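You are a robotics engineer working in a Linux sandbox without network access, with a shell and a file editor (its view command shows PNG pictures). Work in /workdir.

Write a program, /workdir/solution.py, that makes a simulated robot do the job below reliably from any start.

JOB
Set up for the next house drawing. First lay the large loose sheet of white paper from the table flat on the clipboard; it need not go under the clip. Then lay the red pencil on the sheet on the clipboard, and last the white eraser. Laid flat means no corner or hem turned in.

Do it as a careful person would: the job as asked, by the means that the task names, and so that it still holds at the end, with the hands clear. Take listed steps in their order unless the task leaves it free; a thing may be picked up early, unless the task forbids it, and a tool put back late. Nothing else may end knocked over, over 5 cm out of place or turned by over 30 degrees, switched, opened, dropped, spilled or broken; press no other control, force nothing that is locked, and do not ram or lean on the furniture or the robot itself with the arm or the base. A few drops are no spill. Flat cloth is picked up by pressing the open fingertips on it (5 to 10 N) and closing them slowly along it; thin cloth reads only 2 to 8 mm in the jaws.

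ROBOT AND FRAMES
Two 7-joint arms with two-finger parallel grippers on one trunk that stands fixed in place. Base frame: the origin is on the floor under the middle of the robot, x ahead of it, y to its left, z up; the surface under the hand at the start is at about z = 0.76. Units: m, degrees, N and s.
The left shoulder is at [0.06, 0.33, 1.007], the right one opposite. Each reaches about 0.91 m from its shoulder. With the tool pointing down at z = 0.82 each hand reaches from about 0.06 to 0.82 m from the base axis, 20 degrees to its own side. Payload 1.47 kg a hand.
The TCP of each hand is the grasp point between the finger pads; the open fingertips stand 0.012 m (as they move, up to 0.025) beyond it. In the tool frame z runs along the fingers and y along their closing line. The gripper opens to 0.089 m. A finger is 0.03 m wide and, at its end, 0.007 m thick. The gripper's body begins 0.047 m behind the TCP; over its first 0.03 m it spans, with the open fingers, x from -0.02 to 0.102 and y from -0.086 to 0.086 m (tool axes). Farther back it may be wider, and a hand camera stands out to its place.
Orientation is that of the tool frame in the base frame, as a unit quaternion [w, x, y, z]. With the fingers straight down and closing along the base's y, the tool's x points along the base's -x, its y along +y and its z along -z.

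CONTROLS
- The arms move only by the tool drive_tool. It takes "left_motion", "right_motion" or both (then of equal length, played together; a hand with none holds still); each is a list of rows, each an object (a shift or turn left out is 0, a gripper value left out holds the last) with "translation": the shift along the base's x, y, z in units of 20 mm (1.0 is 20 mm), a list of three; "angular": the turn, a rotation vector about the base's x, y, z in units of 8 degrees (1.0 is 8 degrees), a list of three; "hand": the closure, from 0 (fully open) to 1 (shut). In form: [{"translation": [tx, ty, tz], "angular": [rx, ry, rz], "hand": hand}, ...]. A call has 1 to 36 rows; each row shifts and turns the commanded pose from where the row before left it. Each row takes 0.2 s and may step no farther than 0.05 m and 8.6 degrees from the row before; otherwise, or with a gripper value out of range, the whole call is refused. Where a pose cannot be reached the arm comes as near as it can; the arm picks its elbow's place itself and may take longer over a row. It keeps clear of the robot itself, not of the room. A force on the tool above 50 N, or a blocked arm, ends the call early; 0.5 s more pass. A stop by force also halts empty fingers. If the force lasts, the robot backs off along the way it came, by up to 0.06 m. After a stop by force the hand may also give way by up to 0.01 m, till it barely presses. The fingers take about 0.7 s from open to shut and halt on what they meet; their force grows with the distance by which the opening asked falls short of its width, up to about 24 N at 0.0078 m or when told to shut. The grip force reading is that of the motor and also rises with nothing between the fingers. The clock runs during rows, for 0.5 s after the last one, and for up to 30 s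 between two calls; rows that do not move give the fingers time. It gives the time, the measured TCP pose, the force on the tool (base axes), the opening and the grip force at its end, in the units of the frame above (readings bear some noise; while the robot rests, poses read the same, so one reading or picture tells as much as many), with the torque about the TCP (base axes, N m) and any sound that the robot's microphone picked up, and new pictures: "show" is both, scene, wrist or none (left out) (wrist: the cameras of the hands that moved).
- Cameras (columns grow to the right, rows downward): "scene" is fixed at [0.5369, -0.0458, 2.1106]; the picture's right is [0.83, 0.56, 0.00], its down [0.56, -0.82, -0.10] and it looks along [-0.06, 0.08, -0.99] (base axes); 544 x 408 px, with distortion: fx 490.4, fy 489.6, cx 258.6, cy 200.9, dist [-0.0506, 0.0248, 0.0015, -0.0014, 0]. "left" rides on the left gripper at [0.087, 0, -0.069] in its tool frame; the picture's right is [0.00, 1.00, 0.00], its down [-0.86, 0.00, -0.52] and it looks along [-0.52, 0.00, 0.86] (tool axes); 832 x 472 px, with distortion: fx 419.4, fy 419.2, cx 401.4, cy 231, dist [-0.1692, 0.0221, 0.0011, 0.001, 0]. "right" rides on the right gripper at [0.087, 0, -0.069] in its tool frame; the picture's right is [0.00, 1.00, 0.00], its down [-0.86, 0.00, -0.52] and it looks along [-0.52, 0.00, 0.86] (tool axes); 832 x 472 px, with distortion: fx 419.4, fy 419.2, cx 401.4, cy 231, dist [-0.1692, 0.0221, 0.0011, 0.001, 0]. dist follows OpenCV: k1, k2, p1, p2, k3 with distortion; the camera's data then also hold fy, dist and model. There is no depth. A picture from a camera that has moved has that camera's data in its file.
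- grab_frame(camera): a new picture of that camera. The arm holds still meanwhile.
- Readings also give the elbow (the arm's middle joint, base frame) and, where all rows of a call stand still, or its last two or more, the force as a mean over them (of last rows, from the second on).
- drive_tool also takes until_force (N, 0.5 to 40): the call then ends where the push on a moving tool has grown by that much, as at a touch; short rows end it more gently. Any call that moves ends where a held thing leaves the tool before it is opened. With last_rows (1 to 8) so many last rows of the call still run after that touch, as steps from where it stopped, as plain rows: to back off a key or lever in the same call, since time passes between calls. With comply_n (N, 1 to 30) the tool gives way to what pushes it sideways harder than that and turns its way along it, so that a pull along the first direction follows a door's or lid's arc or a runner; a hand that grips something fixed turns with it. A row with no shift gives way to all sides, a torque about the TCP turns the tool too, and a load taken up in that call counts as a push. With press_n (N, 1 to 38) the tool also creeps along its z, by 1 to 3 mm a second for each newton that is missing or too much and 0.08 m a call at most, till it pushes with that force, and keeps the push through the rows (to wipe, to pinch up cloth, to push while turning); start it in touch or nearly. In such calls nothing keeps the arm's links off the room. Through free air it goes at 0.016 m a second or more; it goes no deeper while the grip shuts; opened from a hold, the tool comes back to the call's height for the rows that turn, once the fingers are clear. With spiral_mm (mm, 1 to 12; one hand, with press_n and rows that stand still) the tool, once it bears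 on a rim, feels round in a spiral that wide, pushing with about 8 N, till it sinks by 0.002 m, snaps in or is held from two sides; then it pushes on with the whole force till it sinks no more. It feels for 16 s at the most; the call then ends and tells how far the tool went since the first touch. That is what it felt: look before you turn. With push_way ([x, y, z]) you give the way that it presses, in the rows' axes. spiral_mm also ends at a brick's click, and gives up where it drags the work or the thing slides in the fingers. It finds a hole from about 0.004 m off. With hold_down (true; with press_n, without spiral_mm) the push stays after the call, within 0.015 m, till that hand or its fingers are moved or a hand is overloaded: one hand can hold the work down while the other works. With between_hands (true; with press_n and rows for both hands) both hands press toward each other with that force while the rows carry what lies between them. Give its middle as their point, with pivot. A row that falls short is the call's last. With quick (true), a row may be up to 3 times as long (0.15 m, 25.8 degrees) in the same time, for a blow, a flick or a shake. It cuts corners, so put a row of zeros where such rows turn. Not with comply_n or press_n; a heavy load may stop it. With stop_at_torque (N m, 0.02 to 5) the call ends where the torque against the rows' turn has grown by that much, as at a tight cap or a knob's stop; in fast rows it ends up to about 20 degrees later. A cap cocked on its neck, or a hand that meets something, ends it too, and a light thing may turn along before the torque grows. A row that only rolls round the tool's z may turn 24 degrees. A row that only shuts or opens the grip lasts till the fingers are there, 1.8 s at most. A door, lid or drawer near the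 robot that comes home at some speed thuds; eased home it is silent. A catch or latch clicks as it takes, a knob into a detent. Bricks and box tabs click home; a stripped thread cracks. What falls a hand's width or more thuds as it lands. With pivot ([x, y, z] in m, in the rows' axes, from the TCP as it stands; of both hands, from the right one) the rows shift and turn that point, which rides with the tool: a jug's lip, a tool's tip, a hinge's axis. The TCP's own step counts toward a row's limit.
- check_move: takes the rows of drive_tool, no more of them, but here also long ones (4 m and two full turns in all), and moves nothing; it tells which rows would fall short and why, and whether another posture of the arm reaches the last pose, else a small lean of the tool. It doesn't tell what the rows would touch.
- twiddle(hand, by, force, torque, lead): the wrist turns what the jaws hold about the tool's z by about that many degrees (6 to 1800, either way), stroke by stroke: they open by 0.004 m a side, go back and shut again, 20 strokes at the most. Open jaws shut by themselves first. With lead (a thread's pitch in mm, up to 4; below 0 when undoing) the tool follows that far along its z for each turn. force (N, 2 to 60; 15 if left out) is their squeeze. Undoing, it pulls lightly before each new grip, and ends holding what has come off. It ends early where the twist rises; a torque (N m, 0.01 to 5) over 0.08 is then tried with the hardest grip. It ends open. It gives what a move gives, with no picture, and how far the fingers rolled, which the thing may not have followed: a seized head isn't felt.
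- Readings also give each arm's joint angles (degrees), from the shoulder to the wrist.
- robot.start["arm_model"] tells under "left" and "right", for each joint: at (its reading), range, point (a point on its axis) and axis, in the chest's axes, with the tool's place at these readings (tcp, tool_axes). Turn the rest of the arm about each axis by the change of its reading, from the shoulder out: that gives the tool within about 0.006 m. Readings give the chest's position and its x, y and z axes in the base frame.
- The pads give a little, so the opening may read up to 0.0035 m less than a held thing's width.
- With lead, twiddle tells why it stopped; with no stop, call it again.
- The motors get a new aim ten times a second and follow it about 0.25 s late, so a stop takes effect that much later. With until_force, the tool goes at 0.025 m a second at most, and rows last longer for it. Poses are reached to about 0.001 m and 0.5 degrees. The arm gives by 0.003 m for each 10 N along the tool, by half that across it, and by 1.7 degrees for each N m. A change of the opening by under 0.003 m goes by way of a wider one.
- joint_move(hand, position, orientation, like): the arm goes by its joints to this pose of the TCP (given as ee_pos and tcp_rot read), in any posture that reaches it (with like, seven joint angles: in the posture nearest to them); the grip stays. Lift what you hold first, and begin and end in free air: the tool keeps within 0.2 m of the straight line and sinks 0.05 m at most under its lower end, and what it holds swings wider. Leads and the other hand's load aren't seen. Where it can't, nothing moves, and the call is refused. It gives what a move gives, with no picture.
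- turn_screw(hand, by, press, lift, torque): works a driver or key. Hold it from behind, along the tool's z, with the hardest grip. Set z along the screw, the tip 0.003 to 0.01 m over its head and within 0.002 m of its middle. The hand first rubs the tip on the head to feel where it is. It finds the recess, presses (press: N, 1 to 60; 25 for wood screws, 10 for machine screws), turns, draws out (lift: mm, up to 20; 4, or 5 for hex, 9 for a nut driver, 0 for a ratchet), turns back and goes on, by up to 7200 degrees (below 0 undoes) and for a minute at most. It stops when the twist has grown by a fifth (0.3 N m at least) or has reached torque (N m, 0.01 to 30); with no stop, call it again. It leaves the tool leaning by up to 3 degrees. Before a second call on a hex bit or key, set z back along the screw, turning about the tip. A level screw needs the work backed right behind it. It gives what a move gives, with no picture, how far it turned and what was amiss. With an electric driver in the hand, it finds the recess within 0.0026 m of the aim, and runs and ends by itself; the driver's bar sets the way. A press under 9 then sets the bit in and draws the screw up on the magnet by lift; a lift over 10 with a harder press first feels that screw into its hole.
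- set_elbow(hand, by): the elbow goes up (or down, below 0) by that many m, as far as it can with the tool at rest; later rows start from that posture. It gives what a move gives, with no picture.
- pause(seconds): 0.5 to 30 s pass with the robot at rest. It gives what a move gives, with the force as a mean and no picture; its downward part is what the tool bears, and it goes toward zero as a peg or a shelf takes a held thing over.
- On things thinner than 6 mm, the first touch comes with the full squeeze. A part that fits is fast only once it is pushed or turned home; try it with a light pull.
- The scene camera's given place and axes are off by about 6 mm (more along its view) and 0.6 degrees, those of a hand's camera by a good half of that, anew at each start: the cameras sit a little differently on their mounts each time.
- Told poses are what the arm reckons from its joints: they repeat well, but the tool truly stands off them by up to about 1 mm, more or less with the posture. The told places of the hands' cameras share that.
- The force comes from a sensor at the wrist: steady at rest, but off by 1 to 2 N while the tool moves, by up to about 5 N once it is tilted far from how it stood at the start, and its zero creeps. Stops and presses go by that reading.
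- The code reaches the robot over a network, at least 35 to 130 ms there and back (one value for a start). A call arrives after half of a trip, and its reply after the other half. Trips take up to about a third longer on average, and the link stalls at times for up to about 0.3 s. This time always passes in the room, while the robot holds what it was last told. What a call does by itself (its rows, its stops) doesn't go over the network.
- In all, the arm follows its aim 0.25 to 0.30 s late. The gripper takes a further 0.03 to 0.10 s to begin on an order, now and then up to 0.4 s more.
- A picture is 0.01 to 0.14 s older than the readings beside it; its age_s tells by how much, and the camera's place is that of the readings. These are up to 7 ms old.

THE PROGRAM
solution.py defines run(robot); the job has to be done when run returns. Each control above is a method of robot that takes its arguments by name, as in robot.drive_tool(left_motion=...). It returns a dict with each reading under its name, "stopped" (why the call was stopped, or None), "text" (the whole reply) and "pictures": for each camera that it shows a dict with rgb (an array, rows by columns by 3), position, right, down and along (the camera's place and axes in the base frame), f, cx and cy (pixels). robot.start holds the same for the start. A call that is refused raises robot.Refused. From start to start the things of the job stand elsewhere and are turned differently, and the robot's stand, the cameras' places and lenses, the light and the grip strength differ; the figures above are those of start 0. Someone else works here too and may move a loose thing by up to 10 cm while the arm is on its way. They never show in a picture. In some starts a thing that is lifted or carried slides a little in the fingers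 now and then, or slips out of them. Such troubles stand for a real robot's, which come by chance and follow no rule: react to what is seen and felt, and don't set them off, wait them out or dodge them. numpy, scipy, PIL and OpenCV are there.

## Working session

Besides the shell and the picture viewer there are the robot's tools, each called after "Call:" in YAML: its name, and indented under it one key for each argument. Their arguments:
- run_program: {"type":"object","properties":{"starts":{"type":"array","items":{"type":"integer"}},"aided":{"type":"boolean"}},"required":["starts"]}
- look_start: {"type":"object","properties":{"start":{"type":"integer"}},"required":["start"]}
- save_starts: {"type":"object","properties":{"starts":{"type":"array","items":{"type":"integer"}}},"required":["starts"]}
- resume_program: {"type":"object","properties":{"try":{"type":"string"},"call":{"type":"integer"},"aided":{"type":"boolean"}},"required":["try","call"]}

Start 0 reads:
time: 0.0
left_ee_pos: [0.4657, 0.2614, 1.0195]
left_tcp_rot: [0.001, 0.0, 1.0, -0.001]
left_force: [0.0, 0.0, 0.0]
left_wrist_torque: [0.0, 0.0, 0.0]
left_finger_gap: 0.0889
left_gripper_force: 0.0
left_joint angles: [92.0, -40.8, -63.4, 119.5, -36.0, 83.1, -139.5]
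left_elbow: [0.113, 0.502, 1.244]
right_ee_pos: [0.4447, -0.1278, 1.0508]
right_tcp_rot: [0.0, 0.001, 1.0, -0.001]
right_force: [0.0, 0.0, 0.0]
right_wrist_torque: [0.0, 0.0, 0.0]
right_finger_gap: 0.0889
right_gripper_force: 0.0
right_joint angles: [54.0, -9.5, -24.1, 112.5, -4.0, 76.3, -148.8]
right_elbow: [0.077, -0.3441, 1.3041]
chest position: [0.0, 0.0, 1.0071]
chest axes: [[1.0, -0.0002, 0.0], [0.0002, 1.0, 0.0], [0.0, 0.0, 1.0]]
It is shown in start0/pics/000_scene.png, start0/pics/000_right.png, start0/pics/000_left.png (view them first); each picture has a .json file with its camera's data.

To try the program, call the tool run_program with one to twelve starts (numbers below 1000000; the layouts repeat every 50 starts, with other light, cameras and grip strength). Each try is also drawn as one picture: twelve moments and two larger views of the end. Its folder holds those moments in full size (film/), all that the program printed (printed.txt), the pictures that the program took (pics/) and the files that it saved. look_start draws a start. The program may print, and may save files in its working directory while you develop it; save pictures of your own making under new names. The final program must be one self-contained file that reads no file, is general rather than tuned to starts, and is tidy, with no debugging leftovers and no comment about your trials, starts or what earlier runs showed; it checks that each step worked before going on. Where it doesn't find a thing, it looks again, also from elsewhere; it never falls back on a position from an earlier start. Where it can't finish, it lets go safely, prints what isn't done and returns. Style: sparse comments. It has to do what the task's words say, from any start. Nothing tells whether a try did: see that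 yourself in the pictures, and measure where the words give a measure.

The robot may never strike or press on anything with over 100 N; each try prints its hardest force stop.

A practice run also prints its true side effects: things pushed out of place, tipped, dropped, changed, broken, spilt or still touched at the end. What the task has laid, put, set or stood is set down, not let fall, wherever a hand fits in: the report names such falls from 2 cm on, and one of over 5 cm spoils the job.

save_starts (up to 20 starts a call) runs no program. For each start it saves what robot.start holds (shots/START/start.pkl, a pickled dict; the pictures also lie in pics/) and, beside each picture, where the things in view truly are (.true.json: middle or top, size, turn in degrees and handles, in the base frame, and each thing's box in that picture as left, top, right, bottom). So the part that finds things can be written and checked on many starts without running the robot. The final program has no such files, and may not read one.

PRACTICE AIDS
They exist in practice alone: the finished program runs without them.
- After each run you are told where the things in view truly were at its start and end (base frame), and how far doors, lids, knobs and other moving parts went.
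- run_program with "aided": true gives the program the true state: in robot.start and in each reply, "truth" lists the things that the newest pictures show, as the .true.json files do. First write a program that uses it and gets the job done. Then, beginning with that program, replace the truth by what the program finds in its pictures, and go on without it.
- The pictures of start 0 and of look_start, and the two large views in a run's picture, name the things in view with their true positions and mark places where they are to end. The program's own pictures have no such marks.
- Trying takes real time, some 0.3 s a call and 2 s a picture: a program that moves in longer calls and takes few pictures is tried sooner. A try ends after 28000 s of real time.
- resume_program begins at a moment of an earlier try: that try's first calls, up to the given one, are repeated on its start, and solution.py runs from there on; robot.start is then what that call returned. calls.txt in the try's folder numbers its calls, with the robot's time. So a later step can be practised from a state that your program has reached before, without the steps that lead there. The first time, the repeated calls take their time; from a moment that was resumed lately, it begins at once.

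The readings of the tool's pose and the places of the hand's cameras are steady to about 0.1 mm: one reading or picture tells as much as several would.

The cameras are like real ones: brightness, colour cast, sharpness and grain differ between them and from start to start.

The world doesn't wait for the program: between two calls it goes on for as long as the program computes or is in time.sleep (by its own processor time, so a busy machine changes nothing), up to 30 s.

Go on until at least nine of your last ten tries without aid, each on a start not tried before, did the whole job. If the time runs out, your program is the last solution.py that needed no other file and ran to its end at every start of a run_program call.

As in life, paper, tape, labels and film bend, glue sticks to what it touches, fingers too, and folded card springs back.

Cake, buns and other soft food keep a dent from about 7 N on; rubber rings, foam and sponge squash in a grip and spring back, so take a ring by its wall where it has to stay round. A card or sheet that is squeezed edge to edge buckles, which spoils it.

```bash
cd /workdir; ls -laR . | head -50; cat start0/pics/*.json; nproc; free -g; python3 -c "import cv2, scipy, numpy; print(cv2.__version__, scipy.__version__, numpy.__version__)"
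```

```text
.:
total 16
drwxr-xr-x  4 agent agent 4096 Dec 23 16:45 .
drwxr-xr-x 22 root  root  4096 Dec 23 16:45 ..
drwxr-xr-x  2 agent agent 4096 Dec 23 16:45 pics
drwxr-xr-x  3 agent agent 4096 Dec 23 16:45 start0

./pics:
total 8
drwxr-xr-x 2 agent agent 4096 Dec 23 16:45 .
drwxr-xr-x 4 agent agent 4096 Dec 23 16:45 ..

./start0:
total 12
drwxr-xr-x 3 agent agent 4096 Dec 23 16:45 .
drwxr-xr-x 4 agent agent 4096 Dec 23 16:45 ..
drwxr-xr-x 2 agent agent 4096 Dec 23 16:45 pics

./start0/pics:
total 1508
drwxr-xr-x 2 agent agent   4096 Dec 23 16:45 .
drwxr-xr-x 3 agent agent   4096 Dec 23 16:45 ..
-rw-r--r-- 1 agent agent    273 Jan  1  1970 000_left.json
-rw-r--r-- 1 agent agent 613186 Jan  1  1970 000_left.png
-rw-r--r-- 1 agent agent    270 Jan  1  1970 000_right.json
-rw-r--r-- 1 agent agent 562481 Jan  1  1970 000_right.png
-rw-r--r-- 1 agent agent    276 Jan  1  1970 000_scene.json
-rw-r--r-- 1 agent agent 343429 Jan  1  1970 000_scene.png
{"position": [0.3789, 0.2615, 1.088], "right": [-0.0013, 1.0, -0.0011], "down": [0.8553, 0.0016, 0.5181], "along": [0.5181, -0.0002, -0.8553], "f": 419.4, "cx": 401.4, "cy": 231.0, "fy": 419.2, "dist": [-0.1692, 0.0221, 0.0011, 0.001, 0], "model": "radial", "age_s": 0.068}{"position": [0.3575, -0.1276, 1.1205], "right": [0.0001, 1.0, 0.0], "down": [0.8565, -0.0001, 0.5162], "along": [0.5162, -0.0001, -0.8565], "f": 419.4, "cx": 401.4, "cy": 231.0, "fy": 419.2, "dist": [-0.1692, 0.0221, 0.0011, 0.001, 0], "model": "radial", "age_s": 0.09}{"position": [0.5369, -0.0458, 2.1106], "right": [0.8261, 0.5636, 0.0], "down": [0.5607, -0.8219, -0.1003], "along": [-0.0565, 0.0829, -0.995], "f": 490.4, "cx": 258.6, "cy": 200.9, "fy": 489.6, "dist": [-0.0506, 0.0248, 0.0015, -0.0014, 0], "model": "radial", "age_s": 0.084}2
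               total        used        free      shared  buff/cache   available
Mem:               3           0           3           0           0           3
Swap:              0           0           0
4.12.0 1.16.1 2.3.5
```

View /workdir/start0/pics/000_scene.png

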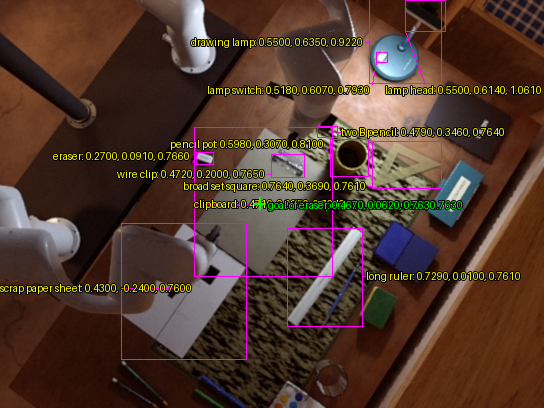

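View /workdir/start0/pics/000_left.png

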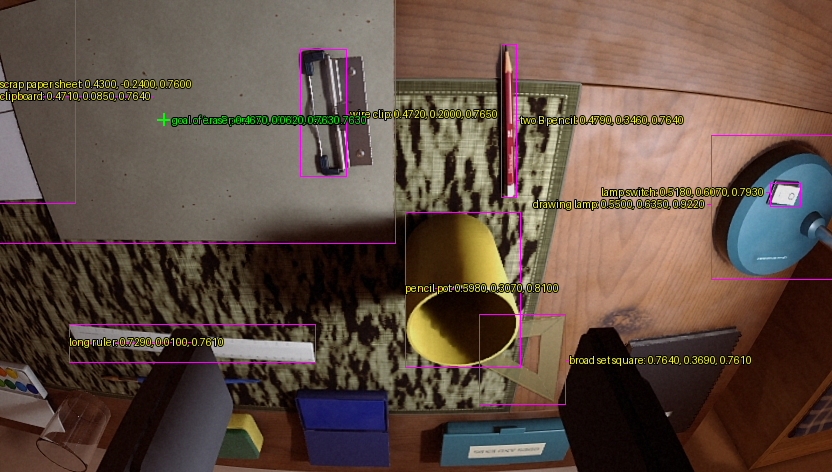

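View /workdir/start0/pics/000_right.png

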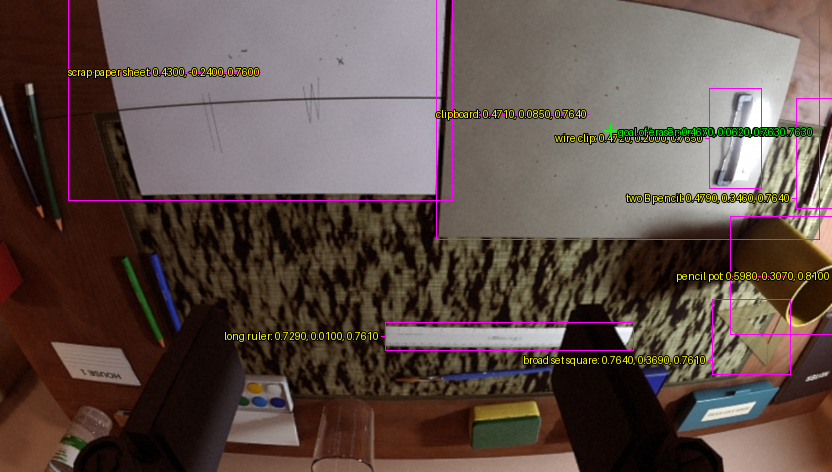

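Call:
save_starts:
  starts: [0,1,2,3,4,5,6,7,8,9,10,11,12,13,14,15,16,17,18,19]

```text
shots/0: start.pkl, pics/000_scene.true.json, pics/000_right.true.json, pics/000_left.true.json
shots/1: start.pkl, pics/000_scene.true.json, pics/000_right.true.json, pics/000_left.true.json
shots/2: start.pkl, pics/000_scene.true.json, pics/000_right.true.json, pics/000_left.true.json
shots/3: start.pkl, pics/000_scene.true.json, pics/000_right.true.json, pics/000_left.true.json
shots/4: start.pkl, pics/000_scene.true.json, pics/000_right.true.json, pics/000_left.true.json
shots/5: start.pkl, pics/000_scene.true.json, pics/000_right.true.json, pics/000_left.true.json
shots/6: start.pkl, pics/000_scene.true.json, pics/000_right.true.json, pics/000_left.true.json
shots/7: start.pkl, pics/000_scene.true.json, pics/000_right.true.json, pics/000_left.true.json
shots/8: start.pkl, pics/000_scene.true.json, pics/000_right.true.json, pics/000_left.true.json
shots/9: start.pkl, pics/000_scene.true.json, pics/000_right.true.json, pics/000_left.true.json
shots/10: start.pkl, pics/000_scene.true.json, pics/000_right.true.json, pics/000_left.true.json
shots/11: start.pkl, pics/000_scene.true.json, pics/000_right.true.json, pics/000_left.true.json
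shots/12: start.pkl, pics/000_scene.true.json, pics/000_right.true.json, pics/000_left.true.json
shots/13: start.pkl, pics/000_scene.true.json, pics/000_right.true.json, pics/000_left.true.json
shots/14: start.pkl, pics/000_scene.true.json, pics/000_right.true.json, pics/000_left.true.json
shots/15: start.pkl, pics/000_scene.true.json, pics/000_right.true.json, pics/000_left.true.json
shots/16: start.pkl, pics/000_scene.true.json, pics/000_right.true.json, pics/000_left.true.json
shots/17: start.pkl, pics/000_scene.true.json, pics/000_right.true.json, pics/000_left.true.json
shots/18: start.pkl, pics/000_scene.true.json, pics/000_right.true.json, pics/000_left.true.json
shots/19: start.pkl, pics/000_scene.true.json, pics/000_right.true.json, pics/000_left.true.json
```

```bash
cd /workdir; ls -R shots/0; for c in scene left right; do cat shots/0/pics/000_$c.true.json; echo; done; python3 -c "
import pickle
d=pickle.load(open('shots/0/start.pkl','rb'))
for k,v in d.items():
    if k=='pictures':
        for c,p in v.items(): print(c,{kk:(vv if kk!='rgb' else vv.shape) for kk,vv in p.items()})
    else: print(k,repr(v))
"
```

```text
shots/0:
pics
start.pkl

shots/0/pics:
000_left.json
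000_left.png
000_left.true.json
000_right.json
000_right.png
000_right.true.json
000_scene.json
000_scene.png
000_scene.true.json
{"time_s": 0.0, "things": [{"name": "scrap paper sheet", "centre": [0.43, -0.24, 0.76], "corners": [[0.533, -0.39, 0.76], [0.537, -0.093, 0.76], [0.327, -0.09, 0.76], [0.323, -0.387, 0.76]], "top_z": 0.76, "own_corners": [[0.323, -0.387, 0.76], [0.533, -0.39, 0.76], [0.537, -0.093, 0.76], [0.327, -0.09, 0.76]], "lies_open": 1.0, "box": [121, 223, 246, 359]}, {"name": "clipboard", "top": [0.467, 0.062, 0.763], "size": [0.296, 0.21], "yaw": -90.0}, {"name": "two B pencil", "centre": [0.479, 0.346, 0.764], "size": [0.122, 0.008, 0.007], "yaw": -173.0, "tilt": 0, "foot_top_z": [0.76, 0.767], "box": [317, 126, 337, 137]}, {"name": "eraser", "centre": [0.27, 0.091, 0.766], "size": [0.042, 0.02, 0.012], "yaw": 15.0, "tilt": 0, "foot_top_z": [0.76, 0.772], "box": [196, 152, 213, 164]}, {"name": "pencil pot", "centre": [0.598, 0.307, 0.81], "size": [0.082, 0.082, 0.1], "yaw": -90.0, "tilt": 0, "foot_top_z": [0.76, 0.86], "box": [330, 139, 368, 176]}, {"name": "wire clip", "centre": [0.472, 0.2, 0.765], "handles": [[0.473, 0.198, 0.768]], "moves": "turns", "axis": [-1.0, -0.06, 0.0], "pivot": [0.471, 0.214, 0.766], "now": -0.8, "shut_open": [-1.0, 75.0], "box": [271, 154, 304, 177]}, {"name": "clipboard", "centre": [0.471, 0.085, 0.764], "size": [0.348, 0.232, 0.009], "yaw": -90.0, "tilt": 0, "foot_top_z": [0.76, 0.769], "box": [194, 127, 332, 276]}, {"name": "lamp head", "centre": [0.55, 0.614, 1.061], "handles": [[0.55, 0.598, 1.091]], "moves": "turns", "axis": [1.0, 0.0, 0.0], "pivot": [0.55, 0.635, 1.071], "now": 0.0, "shut_open": [-25.0, 20.0], "box": [405, 0, 445, 31]}, {"name": "broad set square", "centre": [0.764, 0.369, 0.761], "size": [0.15, 0.15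, 0.002], "yaw": -82.0, "tilt": 0, "foot_top_z": [0.76, 0.762], "box": [372, 141, 441, 188]}, {"name": "lamp switch", "centre": [0.518, 0.607, 0.793], "moves": "turns", "axis": [1.0, 0.0, 0.0], "pivot": [0.518, 0.607, 0.793], "now": 10.0, "shut_open": [-10.0, 10.0], "box": [376, 52, 387, 62]}, {"name": "long ruler", "centre": [0.729, 0.01, 0.761], "size": [0.31, 0.032, 0.002], "yaw": 88.0, "tilt": 0, "foot_top_z": [0.76, 0.762], "box": [287, 228, 362, 326]}, {"name": "drawing lamp", "centre": [0.55, 0.635, 0.922], "size": [0.14, 0.14, 0.324], "yaw": -90.0, "tilt": 0, "foot_top_z": [0.76, 1.084], "box": [369, -3, 441, 83]}]}
{"time_s": 0.0, "things": [{"name": "scrap paper sheet", "centre": [0.43, -0.24, 0.76], "corners": [[0.533, -0.39, 0.76], [0.537, -0.093, 0.76], [0.327, -0.09, 0.76], [0.323, -0.387, 0.76]], "top_z": 0.76, "own_corners": [[0.323, -0.387, 0.76], [0.533, -0.39, 0.76], [0.537, -0.093, 0.76], [0.327, -0.09, 0.76]], "lies_open": 1.0, "box": [-49, -38, 75, 203]}, {"name": "clipboard", "top": [0.467, 0.062, 0.763], "size": [0.296, 0.21], "yaw": -90.0}, {"name": "two B pencil", "centre": [0.479, 0.346, 0.764], "size": [0.122, 0.008, 0.007], "yaw": -173.0, "tilt": 0, "foot_top_z": [0.76, 0.767], "box": [501, 44, 516, 197]}, {"name": "eraser", "centre": [0.27, 0.091, 0.766], "size": [0.042, 0.02, 0.012], "yaw": 15.0, "tilt": 0, "foot_top_z": [0.76, 0.772]}, {"name": "pencil pot", "centre": [0.598, 0.307, 0.81], "size": [0.082, 0.082, 0.1], "yaw": -90.0, "tilt": 0, "foot_top_z": [0.76, 0.86], "box": [405, 212, 520, 367]}, {"name": "wire clip", "centre": [0.472, 0.2, 0.765], "handles": [[0.473, 0.198, 0.768]], "moves": "turns", "axis": [-1.0, -0.06, 0.0], "pivot": [0.471, 0.214, 0.766], "now": -0.8, "shut_open": [-1.0, 75.0], "box": [300, 49, 346, 176]}, {"name":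 "clipboard", "centre": [0.471, 0.085, 0.764], "size": [0.348, 0.232, 0.009], "yaw": -90.0, "tilt": 0, "foot_top_z": [0.76, 0.769], "box": [-34, -49, 395, 243]}, {"name": "lamp head", "centre": [0.55, 0.614, 1.061], "handles": [[0.55, 0.598, 1.091]], "moves": "turns", "axis": [1.0, 0.0, 0.0], "pivot": [0.55, 0.635, 1.071], "now": 0.0, "shut_open": [-25.0, 20.0]}, {"name": "broad set square", "centre": [0.764, 0.369, 0.761], "size": [0.15, 0.15, 0.002], "yaw": -82.0, "tilt": 0, "foot_top_z": [0.76, 0.762], "box": [479, 314, 565, 404]}, {"name": "lamp switch", "centre": [0.518, 0.607, 0.793], "moves": "turns", "axis": [1.0, 0.0, 0.0], "pivot": [0.518, 0.607, 0.793], "now": 10.0, "shut_open": [-10.0, 10.0], "box": [770, 183, 800, 206]}, {"name": "long ruler", "centre": [0.729, 0.01, 0.761], "size": [0.31, 0.032, 0.002], "yaw": 88.0, "tilt": 0, "foot_top_z": [0.76, 0.762], "box": [69, 324, 315, 362]}, {"name": "drawing lamp", "centre": [0.55, 0.635, 0.922], "size": [0.14, 0.14, 0.324], "yaw": -90.0, "tilt": 0, "foot_top_z": [0.76, 1.084], "box": [711, 135, 857, 279]}]}
{"time_s": 0.0, "things": [{"name": "scrap paper sheet", "centre": [0.43, -0.24, 0.76], "corners": [[0.533, -0.39, 0.76], [0.537, -0.093, 0.76], [0.327, -0.09, 0.76], [0.323, -0.387, 0.76]], "top_z": 0.76, "own_corners": [[0.323, -0.387, 0.76], [0.533, -0.39, 0.76], [0.537, -0.093, 0.76], [0.327, -0.09, 0.76]], "lies_open": 1.0, "box": [68, -57, 452, 200]}, {"name": "clipboard", "top": [0.467, 0.062, 0.763], "size": [0.296, 0.21], "yaw": -90.0}, {"name": "two B pencil", "centre": [0.479, 0.346, 0.764], "size": [0.122, 0.008, 0.007], "yaw": -173.0, "tilt": 0, "foot_top_z": [0.76, 0.767], "box": [796, 98, 843, 208]}, {"name": "eraser", "centre": [0.27, 0.091, 0.766], "size": [0.042, 0.02, 0.012], "yaw": 15.0, "tilt":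 0, "foot_top_z": [0.76, 0.772]}, {"name": "pencil pot", "centre": [0.598, 0.307, 0.81], "size": [0.082, 0.082, 0.1], "yaw": -90.0, "tilt": 0, "foot_top_z": [0.76, 0.86], "box": [730, 216, 845, 334]}, {"name": "wire clip", "centre": [0.472, 0.2, 0.765], "handles": [[0.473, 0.198, 0.768]], "moves": "turns", "axis": [-1.0, -0.06, 0.0], "pivot": [0.471, 0.214, 0.766], "now": -0.8, "shut_open": [-1.0, 75.0], "box": [709, 88, 761, 188]}, {"name": "clipboard", "centre": [0.471, 0.085, 0.764], "size": [0.348, 0.232, 0.009], "yaw": -90.0, "tilt": 0, "foot_top_z": [0.76, 0.769], "box": [436, -15, 819, 239]}, {"name": "lamp head", "centre": [0.55, 0.614, 1.061], "handles": [[0.55, 0.598, 1.091]], "moves": "turns", "axis": [1.0, 0.0, 0.0], "pivot": [0.55, 0.635, 1.071], "now": 0.0, "shut_open": [-25.0, 20.0]}, {"name": "broad set square", "centre": [0.764, 0.369, 0.761], "size": [0.15, 0.15, 0.002], "yaw": -82.0, "tilt": 0, "foot_top_z": [0.76, 0.762], "box": [712, 299, 790, 374]}, {"name": "lamp switch", "centre": [0.518, 0.607, 0.793], "moves": "turns", "axis": [1.0, 0.0, 0.0], "pivot": [0.518, 0.607, 0.793], "now": 10.0, "shut_open": [-10.0, 10.0]}, {"name": "long ruler", "centre": [0.729, 0.01, 0.761], "size": [0.31, 0.032, 0.002], "yaw": 88.0, "tilt": 0, "foot_top_z": [0.76, 0.762], "box": [385, 322, 633, 350]}, {"name": "drawing lamp", "centre": [0.55, 0.635, 0.922], "size": [0.14, 0.14, 0.324], "yaw": -90.0, "tilt": 0, "foot_top_z": [0.76, 1.084]}]}
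stopped None
text 'time: 0.0\nleft_ee_pos: [0.4657, 0.2614, 1.0195]\nleft_tcp_rot: [0.001, 0.0, 1.0, -0.001]\nleft_force: [0.0, 0.0, 0.0]\nleft_wrist_torque: [0.0, 0.0, 0.0]\nleft_finger_gap: 0.0889\nleft_gripper_force: 0.0\nleft_joint angles: [92.0, -40.8, -63.4, 119.5, -36.0, 83.1, -139.5]\nleft_elbow: [0.113, 0.502, 1.244]\nright_ee_pos: [0.4447, -0.1278, 1.0508]\nright_tcp_rot: [0.0, 0.001, 1.0, -0.001]\nright_force: [0.0, 0.0, 0.0]\nright_wrist_torque: [0.0, 0.0, 0.0]\nright_finger_gap: 0.0889\nright_gripper_force: 0.0\nright_joint angles: [54.0, -9.5, -24.1, 112.5, -4.0, 76.3, -148.8]\nright_elbow: [0.077, -0.3441, 1.3041]\nchest position: [0.0, 0.0, 1.0071]\nchest axes: [[1.0, -0.0002, 0.0], [0.0002, 1.0, 0.0], [0.0, 0.0, 1.0]]'
time 0.0
left_ee_pos [0.4657, 0.2614, 1.0195]
left_tcp_rot [0.001, 0.0, 1.0, -0.001]
left_force [0.0, 0.0, 0.0]
left_wrist_torque [0.0, 0.0, 0.0]
left_finger_gap 0.0889
left_gripper_force 0.0
left_joint angles [92.0, -40.8, -63.4, 119.5, -36.0, 83.1, -139.5]
left_elbow [0.113, 0.502, 1.244]
right_ee_pos [0.4447, -0.1278, 1.0508]
right_tcp_rot [0.0, 0.001, 1.0, -0.001]
right_force [0.0, 0.0, 0.0]
right_wrist_torque [0.0, 0.0, 0.0]
right_finger_gap 0.0889
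right_gripper_force 0.0
right_joint angles [54.0, -9.5, -24.1, 112.5, -4.0, 76.3, -148.8]
right_elbow [0.077, -0.3441, 1.3041]
chest position [0.0, 0.0, 1.0071]
chest axes [[1.0, -0.0002, 0.0], [0.0002, 1.0, 0.0], [0.0, 0.0, 1.0]]
scene {'position': array([ 0.5369, -0.0458,  2.1106]), 'right': array([0.8261, 0.5636, 0.    ]), 'down': array([ 0.5607, -0.8219, -0.1003]), 'along': array([-0.0565,  0.0829, -0.995 ]), 'f': 490.4, 'cx': 258.6, 'cy': 200.9, 'fy': 489.6, 'dist': array([-0.0506,  0.0248,  0.0015, -0.0014,  0.    ]), 'model': 'radial', 'age_s': 0.084, 'rgb': (408, 544, 3)}
right {'position': array([ 0.3575, -0.1276,  1.1205]), 'right': array([1.e-04, 1.e+00, 0.e+00]), 'down': array([ 8.565e-01, -1.000e-04,  5.162e-01]), 'along': array([ 5.162e-01, -1.000e-04, -8.565e-01]), 'f': 419.4, 'cx': 401.4, 'cy': 231.0, 'fy': 419.2, 'dist': array([-0.1692,  0.0221,  0.0011,  0.001 ,  0.    ]), 'model': 'radial', 'age_s': 0.09, 'rgb': (472, 832, 3)}
left {'position': array([0.3789, 0.2615, 1.088 ]), 'right': array([-0.0013,  1.    , -0.0011]), 'down': array([0.8553, 0.0016, 0.5181]), 'along': array([ 5.181e-01, -2.000e-04, -8.553e-01]), 'f': 419.4, 'cx': 401.4, 'cy': 231.0, 'fy': 419.2, 'dist': array([-0.1692,  0.0221,  0.0011,  0.001 ,  0.    ]), 'model': 'radial', 'age_s': 0.068, 'rgb': (472, 832, 3)}
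arm_model {'left': {'at': [92.03, -40.81, -63.38, 119.48, -36.01, 83.11, -139.54], 'range': [[-175.0, 175.0], [-116.0, 118.0], [-175.0, 175.0], [-3.0, 181.0], [-175.0, 175.0], [-95.0, 178.0], [-175.0, 175.0]], 'point': [[0.06, 0.33, 0.0], [0.06, 0.33, 0.0], [0.0668, 0.5214, 0.2218], [0.1131, 0.5019, 0.2371], [0.4071, 0.3113, 0.2591], [0.4071, 0.3113, 0.2591], [0.4651, 0.2618, 0.1623]], 'axis': [[0.0, 0.0, -1.0], [0.9994, -0.0354, 0.0], [-0.0231, -0.6531, -0.7569], [0.4718, 0.6603, -0.5843], [-0.7559, 0.644, 0.1175], [0.6485, 0.7612, -0.0004], [-0.0017, 0.002, 1.0]], 'slides': [False, False, False, False, False, False, False], 'tcp': [0.4654, 0.2615, 0.0125], 'tool_axes': [[-1.0, -0.0006, -0.0017], [-0.0006, 1.0, -0.002], [0.0017, -0.002, -1.0]]}, 'right': {'at': [53.98, -9.54, -24.11, 112.48, -4.03, 76.33, -148.82], 'range': [[-175.0, 175.0], [-116.0, 118.0], [-175.0, 175.0], [-3.0, 181.0], [-175.0, 175.0], [-95.0, 178.0], [-175.0, 175.0]], 'point': [[0.06, -0.33, 0.0], [0.06, -0.33, 0.0], [0.0315, -0.3693, 0.289], [0.0766, -0.3437, 0.2969], [0.3799, -0.1669, 0.2907], [0.3799, -0.1669, 0.2907], [0.4449, -0.1277, 0.1936]], 'axis': [[0.0, 0.0, 1.0], [-0.8088, 0.588, 0.0], [-0.0974, -0.134, 0.9862], [-0.5013, 0.8626, 0.0677], [0.8317, 0.502, -0.2374], [-0.5169, 0.8561, -0.0006], [-0.0006, -0.001, -1.0]], 'slides': [False, False, False, False, False, False, False], 'tcp': [0.4449, -0.1279, 0.0438], 'tool_axes': [[-1.0, 0.0011, 0.0006], [0.0011, 1.0, -0.001], [-0.0006, -0.001, -1.0]]}}
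```

Call:
save_starts:
  starts: [20,21,22,23,24,25,26,27,28,29]

```text
shots/20: start.pkl, pics/000_scene.true.json, pics/000_right.true.json, pics/000_left.true.json
shots/21: start.pkl, pics/000_scene.true.json, pics/000_right.true.json, pics/000_left.true.json
shots/22: start.pkl, pics/000_scene.true.json, pics/000_right.true.json, pics/000_left.true.json
shots/23: start.pkl, pics/000_scene.true.json, pics/000_right.true.json, pics/000_left.true.json
shots/24: start.pkl, pics/000_scene.true.json, pics/000_right.true.json, pics/000_left.true.json
shots/25: start.pkl, pics/000_scene.true.json, pics/000_right.true.json, pics/000_left.true.json
shots/26: start.pkl, pics/000_scene.true.json, pics/000_right.true.json, pics/000_left.true.json
shots/27: start.pkl, pics/000_scene.true.json, pics/000_right.true.json, pics/000_left.true.json
shots/28: start.pkl, pics/000_scene.true.json, pics/000_right.true.json, pics/000_left.true.json
shots/29: start.pkl, pics/000_scene.true.json, pics/000_right.true.json, pics/000_left.true.json
```

```bash
cd /workdir; mkdir -p v; cat > sheet.py <<'E'
import sys,cv2,numpy as np
def montage(files,cols,out,scale=1,labels=None):
    ims=[cv2.imread(f) if isinstance(f,str) else f for f in files]
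    ims=[cv2.resize(i,None,fx=scale,fy=scale,interpolation=cv2.INTER_AREA if scale<1 else cv2.INTER_CUBIC) for i in ims]
    h=max(i.shape[0] for i in ims);w=max(i.shape[1] for i in ims)
    rows=(len(ims)+cols-1)//cols
    M=np.zeros((rows*h,cols*w,3),np.uint8)
    for k,i in enumerate(ims):
        i=i.copy()
        if labels: cv2.putText(i,str(labels[k]),(5,20),0,0.6,(0,255,255),2)
        M[k//cols*h:k//cols*h+i.shape[0],k%cols*w:k%cols*w+i.shape[1]]=i
    cv2.imwrite(out,M)
E
python3 -c "
from sheet import *
for a in (0,9):
    r=range(a,a+9)
    montage([f'shots/{i}/pics/000_scene.png' for i in r],3,f'v/m{a}.png',1,list(r))
"
python3 - <<'E'
import json,pickle
for i in range(20):
    t=json.load(open(f'/workdir/shots/{i}/pics/000_scene.true.json'))['things']
    d=pickle.load(open(f'/workdir/shots/{i}/start.pkl','rb'))
    s=f'{i}: '
    for o in t:
        if o['name']=='scrap paper sheet':
            import numpy as np
            c=np.array(o['corners']); e=c[1]-c[0]
            s+=f"sheet {o['centre']} {np.degrees(np.arctan2(e[1],e[0])):.0f} {np.linalg.norm(e):.3f} "
        if o['name'] in('clipboard','two B pencil','eraser','pencil pot') and 'centre' in o: s+=f"{o['name'][:6]} {o['centre']} {o['yaw']} "
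    print(s)
    print('    ',d['left_ee_pos'],d['right_ee_pos'],d['chest position'],d['pictures']['scene']['position'], sorted(set(o['name'] for o in t)-{'scrap paper sheet','clipboard','two B pencil','eraser','pencil pot','wire clip','lamp head','broad set square','lamp switch','long ruler','drawing lamp'}))
E
```

```text
0: sheet [0.43, -0.24, 0.76] 89 0.297 two B  [0.479, 0.346, 0.764] -173.0 eraser [0.27, 0.091, 0.766] 15.0 pencil [0.598, 0.307, 0.81] -90.0 clipbo [0.471, 0.085, 0.764] -90.0 
     [0.4657, 0.2614, 1.0195] [0.4447, -0.1278, 1.0508] [0.0, 0.0, 1.0071] [ 0.5369 -0.0458  2.1106] []
1: sheet [0.48, -0.29, 0.76] 89 0.297 two B  [0.56, 0.176, 0.764] 176.0 eraser [0.495, 0.264, 0.766] -23.0 clipbo [0.575, -0.002, 0.764] 166.0 pencil [0.68, 0.257, 0.81] -90.0 
     [0.4275, 0.1761, 1.0476] [0.4468, -0.12, 1.0485] [0.0002, 0.0001, 1.007] [ 0.6614 -0.0311  1.7349] []
2: sheet [0.484, -0.34, 0.76] 91 0.297 two B  [0.357, 0.449, 0.764] -61.0 eraser [0.353, -0.093, 0.766] -83.0 clipbo [0.554, -0.022, 0.764] -85.0 pencil [0.707, 0.229, 0.81] -90.0 
     [0.4275, 0.1752, 1.0115] [0.435, -0.1578, 1.0409] [0.0, 0.0, 1.0072] [0.7385 0.0511 1.8514] []
3: sheet [0.53, -0.39, 0.76] 89 0.297 two B  [0.384, 0.34, 0.764] -23.0 eraser [0.318, 0.264, 0.766] -60.0 pencil [0.648, 0.157, 0.81] -90.0 clipbo [0.521, -0.065, 0.764] -90.0 
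     [0.4145, 0.205, 1.0619] [0.3441, -0.1876, 1.1039] [-0.0001, 0.0001, 1.007] [ 0.8809 -0.1585  2.1472] []
4: sheet [0.48, -0.34, 0.76] 89 0.297 two B  [0.407, 0.232, 0.764] -11.0 eraser [0.273, -0.019, 0.766] 44.0 pencil [0.624, 0.207, 0.81] -90.0 clipbo [0.534, -0.035, 0.764] 90.0 
     [0.4347, 0.1588, 1.0261] [0.4383, -0.2258, 1.0875] [0.0001, 0.0001, 1.0069] [ 0.8467 -0.0809  2.0738] []
5: sheet [0.43, -0.29, 0.76] 89 0.297 two B  [0.257, 0.313, 0.764] 51.0 eraser [0.319, 0.155, 0.766] 168.0 clipbo [0.435, -0.012, 0.764] 177.0 pencil [0.574, 0.257, 0.81] -90.0 
     [0.4262, 0.1812, 1.0593] [0.4358, -0.1541, 1.0256] [0.0002, -0.0001, 1.0071] [0.1438 0.0615 2.1859] ['art brush']
6: sheet [0.58, -0.34, 0.76] 89 0.297 two B  [0.523, 0.31, 0.764] -146.0 eraser [0.399, 0.273, 0.766] -82.0 clipbo [0.592, -0.004, 0.764] 168.0 pencil [0.689, 0.207, 0.81] -90.0 
     [0.3926, 0.2452, 1.0794] [0.4379, -0.1505, 0.9949] [-0.0001, -0.0001, 1.0071] [ 0.5906 -0.0065  1.8301] []
7: sheet [0.43, -0.34, 0.76] 89 0.297 two B  [0.301, 0.196, 0.764] 167.0 eraser [0.219, -0.097, 0.766] -97.0 pencil [0.53, 0.207, 0.81] -90.0 clipbo [0.455, -0.012, 0.764] 0.0 
     [0.4512, 0.1031, 1.0436] [0.4793, -0.3066, 1.0195] [-0.0002, -0.0001, 1.0071] [ 0.5677 -0.4325  2.0811] ['art brush', 'colour pencil', 'hard pencil', 'ink pad', 'paint box', 'tumbler']
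8: sheet [0.48, -0.29, 0.76] 89 0.297 two B  [0.314, 0.486, 0.764] -13.0 eraser [0.3, 0.05, 0.766] 171.0 pencil [0.655, 0.257, 0.81] -90.0 clipbo [0.528, 0.035, 0.764] -90.0 
     [0.3838, 0.2578, 1.0671] [0.3707, -0.1269, 1.0957] [-0.0, 0.0001, 1.0071] [0.6162 0.1438 1.8612] []
9: sheet [0.428, -0.237, 0.76] 88 0.296 two B  [0.414, 0.331, 0.764] -18.0 eraser [0.296, 0.401, 0.766] 142.0 pencil [0.592, 0.307, 0.81] -90.0 clipbo [0.46, 0.052, 0.764] 16.0 
     [0.3866, 0.3266, 1.0803] [0.3818, -0.0869, 1.0944] [-0.0001, -0.0, 1.007] [0.4678 0.0509 1.8045] []
10: sheet [0.43, -0.24, 0.76] 89 0.297 two B  [0.211, 0.223, 0.764] 80.0 eraser [0.395, 0.306, 0.766] 22.0 pencil [0.603, 0.307, 0.81] -90.0 clipbo [0.456, 0.086, 0.764] -174.0 
     [0.4176, 0.3326, 1.0422] [0.3785, -0.1002, 1.0712] [-0.0001, 0.0001, 1.0068] [ 0.3682 -0.0811  2.1698] []
11: sheet [0.48, -0.24, 0.76] 90 0.297 two B  [0.345, 0.251, 0.764] -3.0 eraser [0.35, 0.35, 0.766] 62.0 pencil [0.628, 0.307, 0.81] -90.0 clipbo [0.485, 0.03, 0.764] 4.0 
     [0.4827, 0.2402, 1.0135] [0.3725, -0.1214, 1.1029] [0.0, 0.0002, 1.0069] [ 0.6463 -0.1485  1.7555] []
12: sheet [0.43, -0.24, 0.76] 89 0.297 two B  [0.514, 0.491, 0.764] 134.0 eraser [0.239, 0.319, 0.766] 85.0 clipbo [0.541, 0.082, 0.764] 180.0 pencil [0.657, 0.337, 0.81] -90.0 
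     [0.4885, 0.392, 1.0346] [0.4618, -0.0289, 1.0071] [-0.0001, 0.0, 1.007] [0.7506 0.2485 1.7775] []
13: sheet [0.43, -0.24, 0.76] 89 0.297 two B  [0.287, 0.407, 0.764] -11.0 eraser [0.341, 0.333, 0.766] 103.0 clipbo [0.511, 0.104, 0.764] 178.0 pencil [0.631, 0.307, 0.81] -90.0 
     [0.4078, 0.3448, 1.0732] [0.4627, -0.0081, 1.0928] [0.0001, 0.0002, 1.007] [0.6198 0.0464 1.7716] []
14: sheet [0.43, -0.29, 0.76] 89 0.297 two B  [0.487, 0.254, 0.764] -111.0 eraser [0.399, 0.277, 0.766] 2.0 pencil [0.598, 0.257, 0.81] -90.0 clipbo [0.405, 0.035, 0.764] 179.0 
     [0.4436, 0.2725, 1.0044] [0.3726, -0.1223, 1.0818] [-0.0002, 0.0001, 1.0069] [0.4751 0.0501 1.776 ] []
15: sheet [0.43, -0.34, 0.76] 89 0.297 two B  [0.444, 0.305, 0.764] 132.0 eraser [0.216, 0.188, 0.766] 161.0 clipbo [0.386, -0.059, 0.764] -175.0 pencil [0.657, 0.247, 0.81] -90.0 
     [0.4263, 0.1807, 1.062] [0.4198, -0.1943, 1.0166] [0.0002, 0.0, 1.007] [0.2186 0.245  1.8266] []
16: sheet [0.43, -0.34, 0.76] 89 0.297 two B  [0.463, 0.309, 0.764] -48.0 eraser [0.256, -0.109, 0.766] 36.0 pencil [0.583, 0.207, 0.81] -90.0 clipbo [0.484, -0.002, 0.764] 176.0 
     [0.4481, 0.116, 1.0293] [0.4068, -0.2212, 1.0811] [-0.0, -0.0, 1.007] [ 0.5842 -0.1048  1.8086] []
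17: sheet [0.43, -0.24, 0.76] 89 0.297 two B  [0.266, 0.346, 0.764] 130.0 eraser [0.316, 0.203, 0.766] 102.0 pencil [0.657, 0.351, 0.81] -90.0 clipbo [0.559, 0.085, 0.764] -178.0 
     [0.4118, 0.3404, 1.0805] [0.3867, -0.0598, 1.0859] [-0.0001, 0.0, 1.007] [0.5336 0.018  1.7876] []
18: sheet [0.43, -0.29, 0.76] 89 0.297 two B  [0.325, 0.291, 0.764] -30.0 eraser [0.228, 0.142, 0.766] -95.0 clipbo [0.513, -0.005, 0.764] -2.0 pencil [0.605, 0.257, 0.81] -90.0 
     [0.4276, 0.1771, 1.0381] [0.4421, -0.1385, 0.998] [0.0, 0.0001, 1.0071] [ 0.4797 -0.1485  1.784 ] ['art brush']
19: sheet [0.43, -0.29, 0.76] 89 0.297 two B  [0.366, 0.355, 0.764] -135.0 eraser [0.427, 0.246, 0.766] -132.0 clipbo [0.482, -0.007, 0.764] 0.0 pencil [0.599, 0.257, 0.81] -90.0 
     [0.3853, 0.2565, 1.1036] [0.4306, -0.1698, 1.0279] [-0.0002, -0.0001, 1.0071] [ 0.7231 -0.0498  1.7465] []
```

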